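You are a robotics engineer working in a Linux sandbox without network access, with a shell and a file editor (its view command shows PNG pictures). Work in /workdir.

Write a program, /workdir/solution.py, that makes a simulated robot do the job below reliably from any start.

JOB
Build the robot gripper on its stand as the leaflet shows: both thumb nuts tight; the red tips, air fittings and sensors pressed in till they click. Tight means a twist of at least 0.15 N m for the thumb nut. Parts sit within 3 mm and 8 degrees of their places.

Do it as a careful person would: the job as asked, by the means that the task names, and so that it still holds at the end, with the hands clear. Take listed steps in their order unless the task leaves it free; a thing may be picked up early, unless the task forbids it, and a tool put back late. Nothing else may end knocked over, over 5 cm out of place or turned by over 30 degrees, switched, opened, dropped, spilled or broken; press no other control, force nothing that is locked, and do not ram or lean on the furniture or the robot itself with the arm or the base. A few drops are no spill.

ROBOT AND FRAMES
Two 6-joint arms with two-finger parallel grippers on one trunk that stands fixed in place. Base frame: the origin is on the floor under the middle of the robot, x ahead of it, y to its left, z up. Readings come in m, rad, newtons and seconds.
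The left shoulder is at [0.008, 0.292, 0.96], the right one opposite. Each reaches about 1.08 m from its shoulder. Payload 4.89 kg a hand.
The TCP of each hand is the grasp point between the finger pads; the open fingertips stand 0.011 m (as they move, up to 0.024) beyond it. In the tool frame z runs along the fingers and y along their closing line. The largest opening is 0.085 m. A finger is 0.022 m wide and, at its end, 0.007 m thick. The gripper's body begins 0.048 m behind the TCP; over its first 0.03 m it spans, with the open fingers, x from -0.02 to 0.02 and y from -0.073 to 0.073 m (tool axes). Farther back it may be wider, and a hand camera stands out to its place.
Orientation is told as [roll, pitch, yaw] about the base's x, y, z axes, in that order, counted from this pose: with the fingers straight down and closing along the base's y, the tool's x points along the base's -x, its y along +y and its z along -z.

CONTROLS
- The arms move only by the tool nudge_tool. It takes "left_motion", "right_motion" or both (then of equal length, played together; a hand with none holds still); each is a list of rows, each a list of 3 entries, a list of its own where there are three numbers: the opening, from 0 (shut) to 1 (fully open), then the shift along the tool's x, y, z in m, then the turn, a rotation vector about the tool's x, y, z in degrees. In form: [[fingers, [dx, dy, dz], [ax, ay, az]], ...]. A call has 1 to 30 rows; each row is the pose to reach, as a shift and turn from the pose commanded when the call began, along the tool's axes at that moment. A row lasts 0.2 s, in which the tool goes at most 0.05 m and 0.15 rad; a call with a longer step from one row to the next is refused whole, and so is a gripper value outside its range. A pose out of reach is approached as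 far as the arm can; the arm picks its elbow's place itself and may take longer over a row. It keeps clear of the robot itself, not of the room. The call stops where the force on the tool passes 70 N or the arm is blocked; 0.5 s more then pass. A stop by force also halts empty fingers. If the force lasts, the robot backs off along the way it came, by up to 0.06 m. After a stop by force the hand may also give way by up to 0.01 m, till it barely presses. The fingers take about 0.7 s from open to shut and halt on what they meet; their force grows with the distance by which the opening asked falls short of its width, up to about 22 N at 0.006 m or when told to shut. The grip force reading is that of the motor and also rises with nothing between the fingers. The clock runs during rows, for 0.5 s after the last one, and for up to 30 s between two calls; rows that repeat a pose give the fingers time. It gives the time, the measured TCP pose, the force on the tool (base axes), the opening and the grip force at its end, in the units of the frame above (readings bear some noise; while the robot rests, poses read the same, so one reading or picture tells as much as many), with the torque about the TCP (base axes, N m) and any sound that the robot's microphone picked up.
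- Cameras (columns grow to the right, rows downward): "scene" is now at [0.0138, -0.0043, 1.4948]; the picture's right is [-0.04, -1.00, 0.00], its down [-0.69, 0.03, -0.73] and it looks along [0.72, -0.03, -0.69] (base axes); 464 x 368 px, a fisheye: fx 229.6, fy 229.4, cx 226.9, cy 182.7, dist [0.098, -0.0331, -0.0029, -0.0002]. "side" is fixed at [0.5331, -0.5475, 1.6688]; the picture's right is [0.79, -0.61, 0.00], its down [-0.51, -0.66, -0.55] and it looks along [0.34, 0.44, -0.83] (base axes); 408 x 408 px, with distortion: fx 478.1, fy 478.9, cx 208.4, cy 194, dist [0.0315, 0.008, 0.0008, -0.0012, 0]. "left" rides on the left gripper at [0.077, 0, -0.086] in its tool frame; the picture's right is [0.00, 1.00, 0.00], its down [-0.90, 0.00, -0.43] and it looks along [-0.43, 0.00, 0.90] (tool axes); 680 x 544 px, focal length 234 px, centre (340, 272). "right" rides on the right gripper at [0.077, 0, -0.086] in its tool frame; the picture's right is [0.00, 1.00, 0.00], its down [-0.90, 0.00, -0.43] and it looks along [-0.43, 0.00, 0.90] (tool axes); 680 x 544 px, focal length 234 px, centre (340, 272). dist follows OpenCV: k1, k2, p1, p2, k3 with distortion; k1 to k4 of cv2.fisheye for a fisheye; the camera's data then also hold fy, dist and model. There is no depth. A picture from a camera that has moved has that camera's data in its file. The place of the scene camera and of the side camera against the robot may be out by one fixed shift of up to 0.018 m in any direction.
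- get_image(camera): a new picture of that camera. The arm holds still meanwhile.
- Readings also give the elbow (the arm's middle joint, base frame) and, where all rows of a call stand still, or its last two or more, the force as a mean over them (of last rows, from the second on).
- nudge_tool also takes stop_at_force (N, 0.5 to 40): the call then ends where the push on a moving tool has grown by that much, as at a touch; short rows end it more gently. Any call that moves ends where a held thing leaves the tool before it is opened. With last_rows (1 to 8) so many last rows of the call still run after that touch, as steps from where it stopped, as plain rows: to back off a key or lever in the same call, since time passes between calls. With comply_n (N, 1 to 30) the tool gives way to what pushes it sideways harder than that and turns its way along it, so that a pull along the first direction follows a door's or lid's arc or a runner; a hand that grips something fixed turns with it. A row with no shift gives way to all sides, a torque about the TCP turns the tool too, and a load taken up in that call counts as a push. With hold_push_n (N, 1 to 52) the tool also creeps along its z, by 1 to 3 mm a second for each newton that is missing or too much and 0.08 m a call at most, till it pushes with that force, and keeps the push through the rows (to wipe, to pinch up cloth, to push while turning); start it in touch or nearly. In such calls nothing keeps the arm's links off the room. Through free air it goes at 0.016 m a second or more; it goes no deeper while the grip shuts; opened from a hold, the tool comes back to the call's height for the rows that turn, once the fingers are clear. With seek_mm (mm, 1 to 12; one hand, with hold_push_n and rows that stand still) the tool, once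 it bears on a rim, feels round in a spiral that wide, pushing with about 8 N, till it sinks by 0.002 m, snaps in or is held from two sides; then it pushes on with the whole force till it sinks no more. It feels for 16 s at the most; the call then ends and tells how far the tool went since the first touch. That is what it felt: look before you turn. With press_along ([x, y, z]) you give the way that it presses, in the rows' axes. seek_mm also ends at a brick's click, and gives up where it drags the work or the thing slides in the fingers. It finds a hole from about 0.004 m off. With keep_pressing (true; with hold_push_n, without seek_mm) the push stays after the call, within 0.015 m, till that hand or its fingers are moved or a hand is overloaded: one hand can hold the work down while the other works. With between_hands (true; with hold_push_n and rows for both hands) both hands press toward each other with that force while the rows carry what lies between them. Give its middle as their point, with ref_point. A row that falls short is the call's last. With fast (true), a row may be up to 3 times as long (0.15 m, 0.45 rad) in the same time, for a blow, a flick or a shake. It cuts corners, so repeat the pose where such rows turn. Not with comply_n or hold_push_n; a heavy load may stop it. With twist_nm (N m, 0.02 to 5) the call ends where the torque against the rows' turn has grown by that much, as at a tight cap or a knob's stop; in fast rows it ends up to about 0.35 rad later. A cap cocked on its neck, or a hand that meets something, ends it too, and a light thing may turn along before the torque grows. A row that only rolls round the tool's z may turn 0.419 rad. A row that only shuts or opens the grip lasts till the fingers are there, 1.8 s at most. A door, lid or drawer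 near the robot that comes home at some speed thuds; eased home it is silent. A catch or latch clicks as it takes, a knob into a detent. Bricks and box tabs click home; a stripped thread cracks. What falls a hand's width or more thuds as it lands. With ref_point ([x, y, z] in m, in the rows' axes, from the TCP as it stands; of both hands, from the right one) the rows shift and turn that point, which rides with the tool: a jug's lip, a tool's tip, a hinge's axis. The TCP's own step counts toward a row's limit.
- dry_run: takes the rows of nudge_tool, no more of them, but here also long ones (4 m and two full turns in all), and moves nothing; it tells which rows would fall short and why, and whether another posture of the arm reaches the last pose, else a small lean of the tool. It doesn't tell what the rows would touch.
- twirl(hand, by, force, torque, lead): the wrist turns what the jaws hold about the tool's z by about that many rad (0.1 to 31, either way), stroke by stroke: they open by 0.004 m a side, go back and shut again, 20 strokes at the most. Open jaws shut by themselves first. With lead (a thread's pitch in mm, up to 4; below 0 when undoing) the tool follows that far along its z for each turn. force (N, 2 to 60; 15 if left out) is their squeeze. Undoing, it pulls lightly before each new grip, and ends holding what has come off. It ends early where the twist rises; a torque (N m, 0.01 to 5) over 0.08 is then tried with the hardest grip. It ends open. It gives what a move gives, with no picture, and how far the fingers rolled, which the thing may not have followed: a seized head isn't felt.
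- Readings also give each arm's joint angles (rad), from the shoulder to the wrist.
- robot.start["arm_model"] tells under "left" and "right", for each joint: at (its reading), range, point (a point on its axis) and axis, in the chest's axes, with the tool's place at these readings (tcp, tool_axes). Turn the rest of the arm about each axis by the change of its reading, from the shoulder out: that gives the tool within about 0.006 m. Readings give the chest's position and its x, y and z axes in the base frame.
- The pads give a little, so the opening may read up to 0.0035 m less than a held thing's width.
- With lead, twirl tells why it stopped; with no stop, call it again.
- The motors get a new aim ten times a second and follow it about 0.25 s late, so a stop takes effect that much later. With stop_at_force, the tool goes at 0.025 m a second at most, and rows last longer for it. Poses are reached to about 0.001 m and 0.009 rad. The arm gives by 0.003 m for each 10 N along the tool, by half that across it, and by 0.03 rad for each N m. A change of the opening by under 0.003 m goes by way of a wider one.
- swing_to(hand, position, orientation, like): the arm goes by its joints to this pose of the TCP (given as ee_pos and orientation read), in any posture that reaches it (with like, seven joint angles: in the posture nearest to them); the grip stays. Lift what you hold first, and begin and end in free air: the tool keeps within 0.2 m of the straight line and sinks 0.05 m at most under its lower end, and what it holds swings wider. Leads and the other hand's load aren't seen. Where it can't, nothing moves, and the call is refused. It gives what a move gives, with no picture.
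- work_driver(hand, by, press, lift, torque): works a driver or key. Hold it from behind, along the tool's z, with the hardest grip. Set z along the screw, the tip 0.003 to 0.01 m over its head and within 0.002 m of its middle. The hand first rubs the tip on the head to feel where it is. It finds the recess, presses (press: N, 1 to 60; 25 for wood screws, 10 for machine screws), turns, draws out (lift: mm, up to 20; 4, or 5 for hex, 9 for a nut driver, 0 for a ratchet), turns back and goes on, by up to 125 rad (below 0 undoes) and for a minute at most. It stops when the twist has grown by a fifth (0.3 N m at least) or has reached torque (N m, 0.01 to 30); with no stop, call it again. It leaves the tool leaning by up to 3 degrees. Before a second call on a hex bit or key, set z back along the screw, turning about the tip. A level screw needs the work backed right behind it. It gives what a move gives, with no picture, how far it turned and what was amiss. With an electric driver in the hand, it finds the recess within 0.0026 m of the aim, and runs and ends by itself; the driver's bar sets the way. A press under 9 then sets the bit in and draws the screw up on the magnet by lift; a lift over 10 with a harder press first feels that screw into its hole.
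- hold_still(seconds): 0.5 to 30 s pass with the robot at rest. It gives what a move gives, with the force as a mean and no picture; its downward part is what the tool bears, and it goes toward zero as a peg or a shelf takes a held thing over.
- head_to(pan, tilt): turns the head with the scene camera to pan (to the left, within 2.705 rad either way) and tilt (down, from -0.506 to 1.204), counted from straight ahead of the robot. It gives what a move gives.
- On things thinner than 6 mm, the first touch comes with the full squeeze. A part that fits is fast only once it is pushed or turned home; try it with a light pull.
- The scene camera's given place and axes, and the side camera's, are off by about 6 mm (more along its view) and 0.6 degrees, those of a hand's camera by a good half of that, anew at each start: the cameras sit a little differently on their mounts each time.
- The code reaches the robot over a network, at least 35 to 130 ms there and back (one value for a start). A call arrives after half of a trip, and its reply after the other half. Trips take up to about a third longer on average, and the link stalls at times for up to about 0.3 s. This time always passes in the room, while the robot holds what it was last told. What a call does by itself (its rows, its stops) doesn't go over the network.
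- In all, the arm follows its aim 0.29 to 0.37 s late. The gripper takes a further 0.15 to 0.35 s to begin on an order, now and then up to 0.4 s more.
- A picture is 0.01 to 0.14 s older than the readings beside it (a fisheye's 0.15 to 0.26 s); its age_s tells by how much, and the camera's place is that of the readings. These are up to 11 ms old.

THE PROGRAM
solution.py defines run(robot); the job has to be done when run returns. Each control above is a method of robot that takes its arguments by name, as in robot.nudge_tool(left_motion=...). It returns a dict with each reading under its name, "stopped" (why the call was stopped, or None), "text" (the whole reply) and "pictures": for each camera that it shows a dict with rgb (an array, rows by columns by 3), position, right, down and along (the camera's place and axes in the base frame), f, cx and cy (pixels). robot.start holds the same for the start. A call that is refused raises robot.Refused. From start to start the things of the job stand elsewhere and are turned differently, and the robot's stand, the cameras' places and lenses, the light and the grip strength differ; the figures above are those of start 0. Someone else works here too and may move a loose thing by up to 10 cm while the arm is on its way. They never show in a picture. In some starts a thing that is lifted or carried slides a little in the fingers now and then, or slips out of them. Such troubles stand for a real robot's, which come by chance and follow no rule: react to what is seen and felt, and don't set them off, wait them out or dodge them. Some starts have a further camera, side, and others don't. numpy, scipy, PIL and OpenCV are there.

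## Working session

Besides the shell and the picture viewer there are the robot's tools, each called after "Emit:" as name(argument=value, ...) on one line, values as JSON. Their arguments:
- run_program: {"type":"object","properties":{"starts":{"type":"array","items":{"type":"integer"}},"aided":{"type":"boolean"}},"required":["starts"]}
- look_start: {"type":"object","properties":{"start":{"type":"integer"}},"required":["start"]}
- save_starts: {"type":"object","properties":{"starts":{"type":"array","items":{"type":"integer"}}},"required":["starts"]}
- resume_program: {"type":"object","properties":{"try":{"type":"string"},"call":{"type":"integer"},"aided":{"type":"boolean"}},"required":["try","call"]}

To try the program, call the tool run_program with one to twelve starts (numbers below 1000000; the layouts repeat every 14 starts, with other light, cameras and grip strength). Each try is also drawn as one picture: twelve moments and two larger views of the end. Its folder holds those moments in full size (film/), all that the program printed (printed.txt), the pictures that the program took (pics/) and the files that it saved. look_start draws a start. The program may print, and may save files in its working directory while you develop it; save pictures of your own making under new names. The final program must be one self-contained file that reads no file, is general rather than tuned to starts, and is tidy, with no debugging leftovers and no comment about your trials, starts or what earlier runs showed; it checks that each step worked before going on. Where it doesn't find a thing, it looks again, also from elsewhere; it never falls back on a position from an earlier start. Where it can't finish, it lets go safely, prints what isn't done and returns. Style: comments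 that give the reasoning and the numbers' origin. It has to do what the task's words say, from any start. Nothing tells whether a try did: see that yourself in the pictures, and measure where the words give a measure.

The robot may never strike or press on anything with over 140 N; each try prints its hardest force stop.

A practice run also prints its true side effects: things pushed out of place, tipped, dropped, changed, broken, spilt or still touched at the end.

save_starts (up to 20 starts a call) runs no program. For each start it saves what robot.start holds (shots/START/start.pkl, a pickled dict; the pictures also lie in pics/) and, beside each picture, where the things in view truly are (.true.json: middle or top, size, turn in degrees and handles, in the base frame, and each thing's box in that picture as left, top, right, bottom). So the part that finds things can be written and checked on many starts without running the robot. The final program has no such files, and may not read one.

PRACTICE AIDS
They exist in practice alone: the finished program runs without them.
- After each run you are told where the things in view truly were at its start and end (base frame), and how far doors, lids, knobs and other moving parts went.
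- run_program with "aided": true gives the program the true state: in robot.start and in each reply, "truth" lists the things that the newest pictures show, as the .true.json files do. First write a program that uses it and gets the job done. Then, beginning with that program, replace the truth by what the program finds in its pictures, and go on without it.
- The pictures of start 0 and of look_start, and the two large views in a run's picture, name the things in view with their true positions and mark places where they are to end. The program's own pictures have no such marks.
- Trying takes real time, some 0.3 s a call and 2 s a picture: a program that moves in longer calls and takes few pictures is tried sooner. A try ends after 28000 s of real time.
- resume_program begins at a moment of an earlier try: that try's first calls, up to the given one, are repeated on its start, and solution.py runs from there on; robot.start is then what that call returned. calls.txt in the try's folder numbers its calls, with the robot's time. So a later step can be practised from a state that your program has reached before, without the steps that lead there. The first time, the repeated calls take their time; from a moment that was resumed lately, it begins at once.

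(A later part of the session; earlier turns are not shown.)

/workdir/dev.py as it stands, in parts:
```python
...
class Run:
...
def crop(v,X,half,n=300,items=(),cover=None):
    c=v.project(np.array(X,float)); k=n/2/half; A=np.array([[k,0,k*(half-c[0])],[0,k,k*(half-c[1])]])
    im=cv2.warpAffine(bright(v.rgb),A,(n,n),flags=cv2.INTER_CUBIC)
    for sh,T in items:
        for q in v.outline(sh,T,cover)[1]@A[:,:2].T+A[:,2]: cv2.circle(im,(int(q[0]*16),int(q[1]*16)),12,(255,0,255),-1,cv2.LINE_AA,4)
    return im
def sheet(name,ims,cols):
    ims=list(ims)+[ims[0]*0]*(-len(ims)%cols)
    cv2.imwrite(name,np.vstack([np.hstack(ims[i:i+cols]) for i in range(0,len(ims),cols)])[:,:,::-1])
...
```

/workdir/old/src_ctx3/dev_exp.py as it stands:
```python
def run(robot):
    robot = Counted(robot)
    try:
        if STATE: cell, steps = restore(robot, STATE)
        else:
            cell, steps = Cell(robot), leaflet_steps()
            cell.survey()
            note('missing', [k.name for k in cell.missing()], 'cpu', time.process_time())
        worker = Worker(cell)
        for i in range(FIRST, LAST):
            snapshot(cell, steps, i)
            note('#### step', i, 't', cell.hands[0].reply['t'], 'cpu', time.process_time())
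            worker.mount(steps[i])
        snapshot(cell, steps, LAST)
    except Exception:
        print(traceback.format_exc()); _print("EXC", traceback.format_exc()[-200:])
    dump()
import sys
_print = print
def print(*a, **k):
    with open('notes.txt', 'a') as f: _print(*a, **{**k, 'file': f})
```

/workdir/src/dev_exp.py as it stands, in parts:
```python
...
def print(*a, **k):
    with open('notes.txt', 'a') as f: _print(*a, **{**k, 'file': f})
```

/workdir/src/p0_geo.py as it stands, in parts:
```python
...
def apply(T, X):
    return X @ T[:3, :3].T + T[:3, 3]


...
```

```bash
cd /workdir && cat src/p8_act.py src/dev_log.py src/dev_exp.py
```

```text
# ---------------------------------------------------------------- handling parts

APPROACH = 12 * MM      # a part is brought in this far over its first touch
THREAD = 6.1 * MM       # a nut drops onto its stud till this far from tight; the pitch is 1 mm
TIGHT = 0.3             # N m, twice what the job asks
ROUNDING = 1.2 * MM     # a part's top lies about so far over its drawn edges
# How far a mounted part may sit from its place: shifts (mm) and turns (degrees) in its own axes.
# A rack can slide in the housing, and a finger leans on its rack.
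PLAY = {RACK: ((2, 0.3, 0.3), (0.3, 0.3, 0.3)), FINGER: ((1.2, 0.7, 0.7), (3, 2, 1.5)), TIP: ((1, 1, 1), (2, 2, 2))}
NO_PLAY = (0.5, 0.5, 0.5), (0.5, 0.5, 0.5)


class Worker:
    """Does the steps, checks each, and makes good what goes wrong."""

    def __init__(self, cell, steps):
        self.cell, self.steps = cell, steps
        self.last_look = None       # the newest picture of the gripper being built

    def cover(self, hand, thing):
        """What can hide a part from a hand's camera."""
        return np.concatenate([self.cell.solids(but=thing)[2:], hand.finger_solids()]
                              + ([hand.load.solids()] if hand.load and hand.load is not thing else []))

    def hover(self, hand, tool, opening):
        """A pose over tool, and an opening, with which the camera sees past the fingers."""
        solids = self.cell.solids(hand)
        for wide, height in itertools.product((FULL, opening + 0.025, opening), (HOVER, HOVER + 0.025, HOVER + 0.05)):
            T, wide = raised(tool, height), min(wide, FULL)
            if hand.slack(T) > SLACK / 2 and hand.clearance(T, solids, gripper_balls(wide)) > 8 * MM:
                return T, wide
        return raised(tool, HOVER), opening

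    def pick(self, carry):
        hand, grip, thing = carry.hand, carry.grip, carry.thing
        thing.pose = carry.start
        above, hand.opening = self.hover(hand, carry.pick, carry.pick_opening)
        self.cell.travel(hand, above)
        view = hand.view()
        there = thing.confirm([view], self.cover(hand, thing))
        note("hover", view.n, *thing.dbg)
        if not there:
            raise Trouble(f"the {thing.kind.name} is no longer where it was")
        tool = thing.pose @ grip.pose
        hand.set_opening(carry.pick_opening)
        hand.go(raised(tool, hand.aim[2, 3] - tool[2, 3] - 10 * MM))
        if hand.ease(tool, 5 * MM, 6):
            raise Trouble(f"the fingers met something on the way to the {thing.kind.name}")
        e = err(tool, hand.pose)
        hand.home_in(tool)
        hand.set_opening(max(0, grip.width - 10 * MM))      # well past the 6 mm that give the full squeeze
        note("shut", hand.width / MM, e[:3], err(tool, hand.pose), hand.force, hand.reply[hand.side + "_grip_force"])
        if not -4 * MM < hand.width - grip.width < 2 * MM:
            hand.set_opening(carry.pick_opening)
            raise Trouble(f"the fingers didn't get the {thing.kind.name}")
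        # The pads centre the part and square it; only along them does it stay where it stood.
        off = inv(hand.pose) @ tool
        hand.load, hand.hold = thing, twist([off[0, 3], 0, off[2, 3], 0, unspin(off)[1], 0]) @ inv(grip.pose)
        hand.go(raised(hand.aim, HOVER))

    def check_hold(self, hand):
        """Looks whether the load has slid down in the fingers. One picture tells that to about 1 mm;
        a swivel it tells only for the big parts."""
        thing, view, cover = hand.load, hand.view(), hand.finger_solids()
        pivot = flat(*hand.pose[:3, 3])

        def pose_of(x):
            return pivot @ frame(spin(x[3] * hand.pose[:3, 1]), x[:3]) @ inv(pivot) @ hand.pose @ hand.hold

        spread = [0.4 * MM, 0.4 * MM, MM, 0.05 if thing.kind.size > 0.1 else 1e-5]
        x, match = max((fit(thing.kind.shape, pose_of, [0, 0, -slide * MM, 0], spread, [view], (3, 2, 2), cover)
                        for slide in (0, 3, 6, 9)), key=lambda f: f[1] + 5 * f[0][2])
        note("hold", view.n, match, x[:3] / MM, x[3] / DEG, hand.width / MM)
        LOG.setdefault('held', []).append((view.n, thing.kind.name, hand.hold))
        if match > 0.45 and (x[2] < -2 * MM or abs(x[3]) > 1.5 * DEG):
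            thing.pose = pose_of(x)
            hand.hold = inv(hand.pose) @ thing.pose
        return view

    def let_go(self, hand, opening):
        hand.load = None
        hand.set_opening(opening)
        hand.go(raised(hand.pose, 0.04))

    def set_down(self, hand, pose, opening):
        """Lowers the load onto the table till it touches."""
        thing = hand.load
        self.cell.travel(hand, raised(pose, 15 * MM) @ inv(hand.hold))
        self.check_hold(hand)
        if not hand.ease(raised(pose, 4 * MM) @ inv(hand.hold), 3 * MM, 5):
            hand.ease(raised(pose, -3 * MM) @ inv(hand.hold), MM, 4)
        note("set", err(pose, thing.pose))
        thing.pose = frame(pose[:3, :3], np.r_[thing.pose[:2, 3], pose[2, 3]])
        self.let_go(hand, opening)

    def enter(self, hand, step, goal):
        """Lowers the load into its place, feels for the hole if it meets the rim, and pushes it home.
        Returns how far it has stopped short, and whether it clicked."""
        axis, heard = goal[:3, 2], ""

        def tool_at(height):
            return shifted(goal, height * axis) @ inv(hand.hold)

        def short():
            return (hand.load.pose - goal)[:3, 3] @ axis - (THREAD if step.kind is NUT else 0)

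        touched = hand.ease(tool_at(step.rise + 3 * MM), 3 * MM, 5)
        if not touched:
            hand.home_in(tool_at(step.rise + 3 * MM))
            note("near", err(goal, hand.load.pose))
            touched = hand.ease(tool_at(step.rise - 4 * MM), MM, 5)
        note("enter", touched, err(goal, hand.load.pose), hand.force)
        for force, seek in ((8, touched), (10, True)) + ((20, False), (30, False)) * step.clicks:
            if force == 10 and step.clicks and short() < step.rise / 2:
                continue
            hand.push(force, short(), -axis, **({"seek_mm": 3} if seek else {}))
            heard += hand.reply["text"]
            note("push", force, seek, (hand.reply['stopped'] or '')[:40], err(goal, hand.load.pose), hand.force, extras(hand.reply))
            if "snap" in heard if step.clicks else short() < 1.5 * MM:
                break
            if force >= 10 and short() > step.rise - 3 * MM:
                break
        return short(), "snap" in heard

    def tighten(self, hand):
        """Spins a nut down till it takes the twist. Six turns of thread come first."""
        rolled = 0.0
        for _ in range(6):
            stopped = hand.twirl(by=31, torque=TIGHT, lead=1)
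            note("twirl", stopped, hand.pose[:3, 3] / MM, hand.width / MM, hand.reply[hand.side + '_wrist_torque'], extras(hand.reply))
            if stopped:
                return "torque asked for" in stopped
        return False

    def press(self, hand, thing, grip, high, force):
        """Presses on a part's top with the fingertips, from up to high over its place. Returns how
        far over its place it then stands; that is below 0 if nothing was there."""
        opening = grip.width - 6 * MM if thing.kind in (HOUSING, COVER, COLLAR) else 0.0     # astride a pin or stud
        tool, balls = thing.pose @ grip.pose, gripper_balls(opening)
        tool = next(raised(tool, h + ROUNDING) for h in np.arange(0.06, -0.03, -0.25 * MM)
                    if gap(balls_at(raised(tool, h), balls), thing.solids()) < 0)
        hand.go(raised(tool, high + 15 * MM))
        hand.set_opening(opening)
        hand.ease(raised(tool, high + 4 * MM), 3 * MM, 5)
        if hand.ease(raised(tool, -5 * MM), MM, 5):
            hand.push(force, high, -UP)
        over = hand.pose[2, 3] - tool[2, 3]
        note("press", over / MM, hand.force, extras(hand.reply))
        hand.go(raised(hand.pose, 0.04))
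        return over

    def insert(self, carry, step):
        """Mounts the part that the hand holds, and checks that it sits."""
        hand, thing, cell = carry.hand, carry.thing, self.cell
        turn = inv(step.goal(cell.stand)) @ carry.end       # the one of its like turns that was planned
        cell.travel(hand, raised(carry.end, step.rise + APPROACH) @ inv(hand.hold))
        for _ in range(3):
            view = self.check_hold(hand)
            if step.onto:
                base = step.onto.thing
                base.refit([view, self.last_look], self.cover(hand, base), *PLAY[base.kind])
                note("base", *base.dbg, err(step.onto.goal(cell.stand), base.pose))
            goal = step.goal(cell.stand) @ turn
            short, clicked = self.enter(hand, step, goal)
            if short < step.rise - 3 * MM - (THREAD if step.kind is NUT else 0):
                break
            hand.go(raised(goal, step.rise + APPROACH) @ inv(hand.hold))
        else:
            raise Trouble(f"the {thing.kind.name} would not go into its place")
        sure = short < 1.5 * MM and clicked == step.clicks
        if step.kind is NUT:
            sure = False
            tight = self.tighten(hand)
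            hand.go(raised(hand.pose, 0.04))
            if not tight:
                raise Trouble("the thumb nut didn't get tight")
        else:
            self.let_go(hand, carry.place_opening)
        thing.pose = goal
        above, hand.opening = self.hover(hand, goal @ carry.grip.pose, carry.place_opening)
        hand.follow(hand.line(hand.aim, above) + [above] * 2)
        self.last_look = hand.view()
        LOG.setdefault('after', []).append((self.last_look.n, thing.kind.name, goal, True))
        seen = Thing(thing.kind, goal)
        there = seen.refit([self.last_look], self.cover(hand, thing), *PLAY.get(thing.kind, NO_PLAY))
        note("after", self.last_look.n, *seen.dbg)
        if not (sure and there):
            over = self.press(hand, thing, carry.grip, max(0, short), 35 if step.clicks else 12)
            if abs(over) > 2.5 * MM:
                raise Trouble(f"the {thing.kind.name} doesn't sit in its place")
        thing.pose = (seen.pose if thing.kind in PLAY else goal) @ inv(turn)
        thing.mounted, step.thing = True, thing

    def recover(self, carry):
        """After a mishap: puts down what is still held, or else looks what has become of the part."""
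        hand, thing = carry.hand, carry.thing
        if hand.load:
            try:
                return self.put_down(hand, carry)
            except Trouble:
                if hand.load:
                    raise
        near = hand.pose[:3, 3]
        hand.go(raised(hand.pose, max(0.02, TABLE_Z + 0.11 - near[2])))
        self.cell.lose(thing, near)
        self.cell.search(thing.kind)
        note("found", [(t.kind.name, (t.middle() / MM).round(), t.pose[2, :3].round(2), round(t.match, 2)) for t in self.cell.things[-2:]])

    def put_down(self, hand, carry):
        """Puts the load back where it was taken from."""
        self.set_down(hand, carry.start, carry.pick_opening)

    def plan(self, step):
        cell, goal = self.cell, step.goal(self.cell.stand)
        if not cell.loose(step.kind):
            cell.search(step.kind)
        if not cell.loose(step.kind):
            raise Trouble(f"a {step.kind.name} was not found")
        for thing in sorted(cell.loose(step.kind), key=lambda t: norm(t.middle() - goal[:3, 3])):
            carry = Planner(cell, thing).next_carry(goal, step.rise + APPROACH, step.steepest)
            if carry:
                return carry
        raise Trouble(f"no hand can take the {step.kind.name}")

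    def attempt(self, carry, step=None):
        note("==", carry.thing.kind.name, carry.hand.side, carry.final, carry.cost, carry.grip.family, carry.grip.corners[:, 2].min() / MM)
        try:
            self.pick(carry)
            if carry.final:
                self.insert(carry, step)
            else:
                self.set_down(carry.hand, carry.end, carry.place_opening)
        except Trouble as trouble:
            note("TROUBLE", str(trouble), carry.hand.pose[:3, 3] / MM)
            self.recover(carry)

    def clear_stand(self):
        """Moves parts away from the stand that the growing gripper would make hard to take."""
        cell = self.cell
        for kind in KINDS:
            before = itertools.takewhile(lambda s: s.kind is not kind, self.steps)
            coming = [Thing(s.kind, s.goal(cell.stand)) for s in before]
            for thing in cell.loose(kind):
                if thing in cell.things and norm((thing.middle() - cell.stand[:3, 3])[:2]) < 0.15:
                    later = next(Planner(cell, thing, coming).ferries(kind.rests[:1]), None)
                    if not later or later.cost > 1.5:
                        now = next(Planner(cell, thing).ferries(kind.rests[:1]), None)
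                        if now and (not later or later.cost > now.cost + 0.7):
                            self.attempt(now)

    def mount(self, step):
        for _ in range(10):
            self.attempt(self.plan(step), step)
            if step.thing:
                return
        raise Trouble(f"the {step.kind.name} could not be mounted")


import pickle, time, traceback, base64, zlib
np.set_printoptions(suppress=True, precision=2, linewidth=170)
LOG = {'views': [], 'calls': 0, 'states': {}}
_view = Hand.view
def _logged_view(self):
    v = _view(self)
    LOG['views'].append(dict(side=self.side, tool=self.pose.copy(), fix=self.lens.fix.copy(), f=self.lens.f, width=self.width, t=self.reply['t']))
    v.n = len(LOG['views']) - 1
    return v
Hand.view = _logged_view
def dump():
    pickle.dump(LOG, open('log.pkl', 'wb'))
def note(*a):
    print(f"[{LOG['calls']}]", *[round(float(x), 2) if isinstance(x, (float, np.floating)) else tuple(round(float(y), 2) for y in x) if isinstance(x, tuple) else x.replace('the force on the tool changed by as much as was asked; the commanded pose now lies on the row\'s line, as far along as the tool got','FORCE').replace(' (left hand)','').replace(' (right hand)','') if isinstance(x, str) else x for x in a], flush=True)
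def err(A, B, world=True):
    return np.r_[(B[:3, 3] - A[:3, 3]) / MM, unspin(B[:3, :3] @ A[:3, :3].T) / DEG].round(1)
def extras(reply):
    known = ('left_', 'right_', 't:', 'chest', 'head', 'left joints allow', 'right joints allow', 'stopped')
    return ' | '.join(l for l in reply['text'].split('\n') if l.strip() and not l.strip().startswith(known))[:400]
class Counted:
    def __init__(s, r): s.r, s.start, s.Refused = r, r.start, r.Refused
    def __getattr__(s, k):
        f = getattr(s.r, k)
        def g(**kw):
            LOG['calls'] += 1
            return f(**kw)
        return g
ALLK = {k.name: k for k in KINDS + [STRIP]}
def snapshot(cell, steps, i):
    LOG['stand'] = cell.stand; LOG['leaflet'] = cell.leaflet
    for h in cell.hands: LOG['fix_' + h.side] = h.lens.fix
    LOG['states'][i] = dict(calls=LOG['calls'], stand=cell.stand.tolist(), leaflet=cell.leaflet.tolist(),
        things=[(t.kind.name, t.pose.tolist(), t.mounted) for t in cell.things],
        steps=[cell.things.index(s.thing) if s.thing in cell.things else None for s in steps],
        hands=[dict(fix=h.lens.fix.tolist(), f=h.lens.f, aim=h.aim.tolist(), opening=float(h.opening), shoulder=h.shoulder.tolist(), table=None if h.lens.table is None else h.lens.table.tolist()) for h in cell.hands])
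    dump()
def restore(robot, S):
    start = dict(robot.start)
    start['arm_model'] = {s: {'point': [np.subtract(h['shoulder'], start['chest position'])]} for s, h in zip(('right', 'left'), S['hands'])}
    start['pictures'] = {s: dict(f=h['f'], cx=340, cy=272, rgb=np.zeros((544, 680, 3))) for s, h in zip(('right', 'left'), S['hands'])}
    robot.start = start
    cell = Cell(robot); steps = leaflet_steps(); LOG['calls'] = S['calls']
    cell.stand, cell.leaflet, cell.surveyed = np.array(S['stand']), np.array(S['leaflet']), True
    for k, p, m in S['things']:
        cell.things.append(Thing(ALLK[k], np.array(p))); cell.things[-1].mounted = m
    for s, j in zip(steps, S['steps']): s.thing = None if j is None else cell.things[j]
    for h, d in zip(cell.hands, S['hands']):
        h.lens.fix, h.aim, h.opening = np.array(d['fix']), np.array(d['aim']), d['opening']
        h.lens.table = None if d['table'] is None else np.array(d['table'], np.float32)
    return cell, steps
STATE, FIRST, LAST = None, 0, 20
def run(robot):
    robot = Counted(robot)
    try:
        cell, steps = Cell(robot), leaflet_steps()
        cell.survey()
        note('missing', [k.name for k in cell.missing()], 'cpu', time.process_time())
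        worker = Worker(cell, steps)
        snapshot(cell, steps, -1)
        worker.clear_stand()
        for i in range(20):
            snapshot(cell, steps, i)
            note('#### step', i, 't', max(h.reply['t'] for h in cell.hands), 'cpu', time.process_time())
            worker.mount(steps[i])
        snapshot(cell, steps, 20)
        for h in cell.hands: cell.park(h)
        _print('DONE')
    except Exception:
        print(traceback.format_exc()); _print("EXC", traceback.format_exc()[-200:])
        snapshot(cell, steps, 99)
    dump()
import sys
_print = print
def print(*a, **k):
    with open('notes.txt', 'a') as f: _print(*a, **{**k, 'file': f})
```

```bash
cd /workdir; cat dev.py; cat t21.py; cat t13.py; ls runs
```

```text
import os; os.environ.setdefault('OPENBLAS_NUM_THREADS','1')
import glob,pickle,time,json,sys
exec(''.join(open(n).read() for n in sorted(glob.glob('/workdir/src/p[0-9]_*.py'))))
np.set_printoptions(suppress=True,precision=3,linewidth=170)
LOG={'calls':0}
def note(*a): pass
class Run:
    def __init__(s,d):
        s.d=d=d if os.path.isdir(d) else sorted(glob.glob(f'/workdir/runs/{d}'))[-1]; s.log=pickle.load(open(d+'/log.pkl','rb'))
        s.files=[f for f in sorted(glob.glob(d+'/pics/*.png'),key=lambda f:int(os.path.basename(f).split('_')[0])) if not os.path.basename(f).startswith('000') and ('left' in f or 'right' in f)]
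        s.lens={}; s.stand=s.log.get('stand'); s.cache={}
        for e in s.log['views']:
            if e['side'] not in s.lens:
                L=s.lens[e['side']]=Lens(dict(f=e['f'],cx=340,cy=272,rgb=np.zeros((544,680,3)))); L.fix=s.log.get('fix_'+e['side'],np.zeros(7))
    def __len__(s): return len(s.files)
    def __getitem__(s,i):
        if i>=len(s.files): raise IndexError
        if i not in s.cache:
            e=s.log['views'][i]; s.cache[i]=View(s.lens[e['side']],e['tool'],cv2.imread(s.files[i])[:,:,::-1].copy()); s.cache[i].n=i; s.cache[i].width=e['width']
        return s.cache[i]
def bright(rgb): return (255*(rgb/255.)**.7).astype(np.uint8)
def crop(v,X,half,n=300,items=(),cover=None):
    c=v.project(np.array(X,float)); k=n/2/half; A=np.array([[k,0,k*(half-c[0])],[0,k,k*(half-c[1])]])
    im=cv2.warpAffine(bright(v.rgb),A,(n,n),flags=cv2.INTER_CUBIC)
    for sh,T in items:
        for q in v.outline(sh,T,cover)[1]@A[:,:2].T+A[:,2]: cv2.circle(im,(int(q[0]*16),int(q[1]*16)),12,(255,0,255),-1,cv2.LINE_AA,4)
    return im
def sheet(name,ims,cols):
    ims=list(ims)+[ims[0]*0]*(-len(ims)%cols)
    cv2.imwrite(name,np.vstack([np.hstack(ims[i:i+cols]) for i in range(0,len(ims),cols)])[:,:,::-1])
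def label(im,t,at=(4,16),c=(255,0,255),s=.5): cv2.putText(im,str(t),tuple(int(a) for a in at),0,s,c,1,cv2.LINE_AA); return im
def seg(im,v,T,a,b,c=(255,0,255)):
    P=apply(T,spaced(a,b,4)*MM); C=v.pose(); P=P[(P-C[:3,3])@C[:3,2]>.03]
    for q in v.project(P):
        if abs(q).max()<2000: cv2.circle(im,(int(q[0]),int(q[1])),0,c,-1)
def mosaic(r,z=0.,res=1.2,views=None):
    xs=np.arange(-450,450,res); ys=np.arange(350,-280,-res); X,Y=np.meshgrid(xs,ys); P=apply(r.stand,np.dstack([X,Y,0*X+z])*MM)
    best=np.full(X.shape,1e9); out=np.zeros(X.shape+(3,),np.uint8); leaf=LEAFLET.solids_at(r.stand@flat(0,.1245,0))
    for v in views or r:
        uv=v.project(P); d=norm(P-v.eye(),axis=2); c=d**2/(v.eye()[2]-.74); c[~v.shows(uv)]=1e9
        h=hidden(leaf,P[::6,::6].reshape(-1,3),v.eye()).reshape(P[::6,::6].shape[:2]); c+=cv2.resize(h.astype(np.uint8),X.shape[::-1],interpolation=0)*5
        k=c<best; best[k]=c[k]; out[k]=sample(bright(v.rgb),uv)[k]
    return out

NAMES={'short dowel':'dowel','adapter plate':'adapter plate','gripper housing':'housing','pinion':'pinion','toothed rack':'rack','cover plate':'cover plate','spacer collar':'collar','thumb nut':'thumb nut','gripper finger':'finger','finger tip':'tip','jaw sensor':'sensor','air fitting':'fitting'}
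def truth(n):
    out={}
    for f in glob.glob(f'/workdir/shots/{n}/pics/*.true.json'):
        d=json.load(open(f))
        for t in (d if isinstance(d,list) else d['things']): out[(t['name'],tuple(t['centre']))]=t
    return list(out.values())
def survey(n):
    r=Run(f'0[01][90]_start{n}'); V=list(r)
    x,f=fit_stand(np.r_[r.stand[:3,3],unspin(r.stand)[2]],V[2:],[3,2,2]); r.stand=flat(*x); return r
GOOD=(0,1,2,3,5,6,7,8,9,10,11,13)
def prep(n):
    r=survey(n); V=list(r); r.leaf=place_leaflet(V[:2],r.stand@flat(0,.1245,0)); l0=r.leaf
    x,f=fit(LEAFLET,lambda x:l0@flat(x[0],x[1],0,x[2]),[0,0,0],[.02,.02,.1],V,(6,4,2)); r.leaf=l0@flat(x[0],x[1],0,x[2]); r.leafinfo=(apply(inv(r.stand),r.leaf[:3,3])*1e3,x*1e3,round(f,2))
    r.blind=LEAFLET.solids_at(r.leaf); r.fixed=np.concatenate([STAND.solids_at(r.stand),r.blind])
    G=apply(r.stand,np.array(list(itertools.product(spaced(-.41,.41,.02),spaced(-.25,.3,.02),[0]))))
    r.V=V[2:]
    for v in r.V: v.read_colours(G[~hidden(r.fixed,G,v.eye())&(norm(G-v.eye(),axis=1)<.45)])
    X,Y=np.meshgrid(np.arange(-422,423,2),np.arange(300,-256,-2)); r.P=apply(r.stand,np.dstack([X,Y,0*X])*MM)
    return r
from dev import *
from fake import Fake
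K={k.name:k for k in KINDS+[STRIP]}
def cell_of(run,i,n):
    r=Run(run); S=r.log['states'][i]; c=Cell(Fake(n)); c.stand,c.leaflet,c.surveyed=np.array(S['stand']),np.array(S['leaflet']),True
    for k,p,m in S['things']:
        c.things.append(Thing(K[k],np.array(p))); c.things[-1].mounted=m
    return c
if __name__=='__main__':
    c=cell_of('014_start10',0,10)
    for t in c.things: print(t.kind.name,(t.middle()*1e3).round(),(apply(inv(c.stand),t.middle())*1e3).round(),t.pose[2,:3].round(2))
    print(c.stand,apply(inv(c.stand),c.leaflet[:3,3]))
    L=pickle.load(open('old/lay10.pkl','rb')); print(apply(inv(L['stand']),L['leaf'][:3,3]))
    for k,p in L['things']:
        if k=='dowel': print(p[:3,3])
import dev
from dev import *
dev.VERBOSE='-v' in sys.argv
for n in [int(a) for a in sys.argv[1:] if a!='-v']:
    t=time.time(); r=prep(n); t1=time.time(); F=detect(r.V,r.P,r.blind,r.fixed,[k for k in KINDS+[STRIP] for _ in range(k.count)])
    bad=[(k.name,c) for k in KINDS+[STRIP] if (c:=sum(f.kind is k for f in F))!=k.count]
    err=[]
    for tr in truth(n):
        c=np.array(tr['centre']); cand=[f for f in F if f.kind.name.endswith(NAMES[tr['name']])]
        if not cand: continue
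        ctr=lambda f: apply(f.pose,(f.kind.shape.corners.min(0)+f.kind.shape.corners.max(0))/2)
        f=min(cand,key=lambda f:norm(ctr(f)-c)); e=norm((ctr(f)-c)[:2])*1e3; a=0 if f.kind.ways==0 else abs(wrap((unspin(f.pose)[2]-tr['yaw']*DEG)*f.kind.ways))/f.kind.ways/DEG
        if e>1.3 or a>2: err.append((f.kind.name,round(e,1),round(a)))
    print(n,'t',round(t1-t),round(time.time()-t1),'counts',bad,'err',err,'notup',[(f.kind.name,f.pose[2,:3].round(1).tolist()) for f in F if not f.upright()],'low',[(f.kind.name,*map(float,f.dbg)) for f in sorted(F,key=lambda f:f.match)[:3]])
    pickle.dump(dict(stand=r.stand,leaf=r.leaf,things=[(f.kind.name,f.pose) for f in F]),open(f'/workdir/old/lay{n}.pkl','wb'))
002_start1
003_start0
004_start0
005_start0
006_start0
007_start4
008_start0
008_start1
008_start10
008_start2
008_start3
008_start7
008_start8
008_start9
009_start0
009_start10
009_start7
009_start8
010_start1
010_start11
010_start12
010_start13
010_start2
010_start3
010_start4
010_start5
010_start6
010_start9
011_start7
012_start7
013_start7
014_start1
014_start10
014_start3
014_start7
015_start0
016_start1
016_start10
016_start5
016_start7
```

```bash
cd /workdir && grep -n -A22 "#### step 10" runs/016_start1/notes.txt | cut -c1-420 | head -60; echo; grep -n "twirl" runs/016_start5/notes.txt runs/016_start7/notes.txt | cut -c1-420
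```

```text
97:[247] #### step 10 t 501.0 cpu 100.5
98-[247] == thumb nut left True 1.14 (0.0, -0.05, 0.0) 11.52
99-[249] hover 56 0.84 [-0.05  0.09  0.  ] 0.0
100-[253] shut 21.2 [-0.4  0.1  0.3] [-0.4  0.1  0.2  0.1  0.  -0.1] [-0.3  1.  -0.6] 29.7
101-[256] hold 57 0.78 [ 0.15  0.18 -0.21] 0.0 21.2
102-[259] near [ 0.4  0.5 15.1 -0.  -0.1 -0.2]
103-[260] enter False [-0.1  0.4  7.3 -0.  -0.1 -0.2] [ 0.  -0.6  0.7]
104-[261] push 8 False  [-0.   0.1  6.  -0.1 -0.2 -0.2] [-0.9  0.2  8.4] 
105-[262] twirl None [853.4  64.2 870.6] 31.5 [0.02, 0.0, -0.02] fingers rolled: 18.326 | strokes: 7
106-[263] twirl None [854.6  63.7 868.3] 31.5 [-0.01, -0.04, 0.02] fingers rolled: 15.708 | strokes: 6
107-[264] twirl None [853.8  64.2 868.9] 31.5 [-0.01, 0.03, -0.01] fingers rolled: 5.899 | strokes: 7
108-[265] twirl the grip shut on nothing [852.9  63.5 873.1] 0.1 [0.01, 0.0, -0.01] fingers rolled: 6.458 | strokes: 7
109-[266] TROUBLE the thumb nut didn't get tight [854.4  64.2 912.4]
110-[338] found [('dowel', array([855.,  88., 767.]), array([0., 0., 1.]), np.float64(0.72)), ('dowel', array([855., 132., 767.]), array([0., 0., 1.]), np.float64(0.8))]
111-[338] == thumb nut left True 0.67 (0.0, -0.05, 0.0) 8.73
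112-[340] hover 90 0.85 [-0.16 -0.09  0.  ] 0.0
113-[347] shut 21.2 [ 0.4 -0.8  0.6] [ 0.5 -0.8  0.7 -0.  -0.1  0. ] [-0.2  0.8  0. ] 28.8
114-[350] hold 91 0.78 [0.18 0.17 0.06] 0.0 21.2
115-[354] near [-0.3  0.1 17.9  0.3  0.1  0.1]
116-[355] enter False [ 0.7 -0.  13.4 -0.  -0.2  0.1] [-1.4 -1.9 13.4]
117-[356] push 8 False  [ 0.8 -0.1 13.4 -0.1 -0.3  0.1] [-1.4 -2.2  8.2] 
118-[357] push 10 True  [ 1.6  2.  11.1 -0.1 -0.2 -1. ] [-4.5 -1.7  7.3] the left tool went since the first touch: [0.0009, 0.0022, -0.002]
119-[359] hold 92 0.45 [-0.23 -0.08 -1.38] 0.0 20.8

runs/016_start5/notes.txt:116:[296] twirl None [855.   13.4 867.7] 31.7 [-0.01, 0.0, 0.02] fingers rolled: 18.326 | strokes: 7
runs/016_start5/notes.txt:117:[297] twirl None [854.1  12.8 866. ] 31.7 [0.02, 0.02, 0.01] fingers rolled: 15.708 | strokes: 6
runs/016_start5/notes.txt:118:[298] twirl the twist at the wrist rose to the torque asked for [854.2  13.6 865.8] 31.7 [-0.03, 0.0, 0.0] fingers rolled: 3.962 | strokes: 4
runs/016_start5/notes.txt:134:[339] twirl None [853.9 107.4 866.9] 31.5 [0.01, 0.0, -0.03] fingers rolled: 18.326 | strokes: 7
runs/016_start5/notes.txt:135:[340] twirl None [855.1 107.5 865.6] 31.5 [-0.02, 0.0, -0.03] fingers rolled: 15.708 | strokes: 6
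runs/016_start5/notes.txt:136:[341] twirl the twist at the wrist rose to the torque asked for [853.9 107.4 864.9] 31.5 [0.01, -0.02, 0.03] fingers rolled: 3.962 | strokes: 4
runs/016_start7/notes.txt:115:[301] twirl None [684.3 111.9 868.4] 32.0 [0.01, -0.01, -0.02] fingers rolled: 18.326 | strokes: 7
runs/016_start7/notes.txt:116:[302] twirl None [684.5 112.  864.6] 32.0 [-0.01, -0.02, -0.01] fingers rolled: 15.708 | strokes: 6
runs/016_start7/notes.txt:117:[303] twirl None [684.5 112.1 863.4] 32.0 [0.01, 0.03, 0.01] fingers rolled: 13.561 | strokes: 7
runs/016_start7/notes.txt:118:[304] twirl the twist at the wrist rose to the torque asked for [684.3 112.  862.3] 32.0 [0.0, -0.03, 0.03] fingers rolled: 9.512 | strokes: 8
runs/016_start7/notes.txt:129:[330] twirl None [751.1 178.  867.1] 32.0 [0.03, 0.0, 0.0] fingers rolled: 18.151 | strokes: 7
runs/016_start7/notes.txt:130:[331] twirl None [750.9 178.1 864.5] 32.0 [-0.02, 0.01, 0.0] fingers rolled: 15.708 | strokes: 6
runs/016_start7/notes.txt:131:[332] twirl the twist at the wrist rose to the torque asked for [751.  178.2 863.8] 32.5 [0.0, 0.0, -0.01] fingers rolled: 4.503 | strokes: 4
```

```bash
cd /workdir && cat > t28.py <<'E'
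from dev import *
r=Run('014_start1'); print(len(r))
r2=Run('016_start7'); print(len(r2))
ims=[crop(r[i],apply(r.stand,np.array([0,-.02,.03])),130,480) for i in (55,57)]+[crop(r2[i],apply(r2.stand,np.array([0,0,.05])),170,480) for i in (3,len(r2)-1)]
sheet('v/a.png',ims,2)
E
python3 t28.py; grep -n "TROUBLE\|found" runs/01[456]*/notes.txt | cut -c1-230
```

```text
86
100
runs/014_start1/notes.txt:41:[108] TROUBLE left arm stopped in row 8 (left hand): the held thing left the tool; the commanded pose is now the measured one
runs/014_start1/notes.txt:42:[117] found [('housing', array([869.47, 323.74, 753.12]), array([0., 0., 1.]))]
runs/014_start1/notes.txt:95:[200] TROUBLE left arm stopped in row 6 (left hand): the held thing left the tool; the commanded pose is now the measured one
runs/014_start1/notes.txt:123:    raise Trouble(f"a {kind.name} was not found")
runs/014_start1/notes.txt:124:<run_path>.Trouble: a cover plate was not found
runs/014_start3/notes.txt:177:[323] TROUBLE left arm fell short of its aim
runs/014_start3/notes.txt:202:    raise Trouble(f"a {kind.name} was not found")
runs/014_start3/notes.txt:203:<run_path>.Trouble: a red tip was not found
runs/016_start1/notes.txt:109:[266] TROUBLE the thumb nut didn't get tight [854.4  64.2 912.4]
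runs/016_start1/notes.txt:110:[338] found [('dowel', array([855.,  88., 767.]), array([0., 0., 1.]), np.float64(0.72)), ('dowel', array([855., 132., 767.]), array([0., 0., 1.]), np.float64(0.8))]
runs/016_start1/notes.txt:129:[371] TROUBLE the thumb nut didn't get tight [852.3  57.4 912.7]
runs/016_start1/notes.txt:130:[441] found [('dowel', array([855., 132., 767.]), array([0., 0., 1.]), np.float64(0.8)), ('thumb nut', array([ 881., -196.,  750.]), array([0.97, 0.26, 0.  ]), np.float64(0.71))]
runs/016_start7/notes.txt:65:[192] TROUBLE the rack slipped out of the fingers [793.  230.4 916.2]
runs/016_start7/notes.txt:66:[202] found [('dowel', array([702., 129., 767.]), array([0., 0., 1.]), np.float64(0.74)), ('rack', array([816., 283., 746.]), array([ 0., -1.,  0.]), np.float64(0.75))]
runs/016_start7/notes.txt:196:[468] TROUBLE the sensor slipped out of the fingers [529.  177.5 857.9]
runs/016_start7/notes.txt:197:[478] found [('rack', array([710., 159., 813.]), array([-0.,  0.,  1.]), np.float64(0.67)), ('sensor', array([573., 231., 748.]), array([ 0.96,  0.26, -0.06]), np.float64(0.6))]
```

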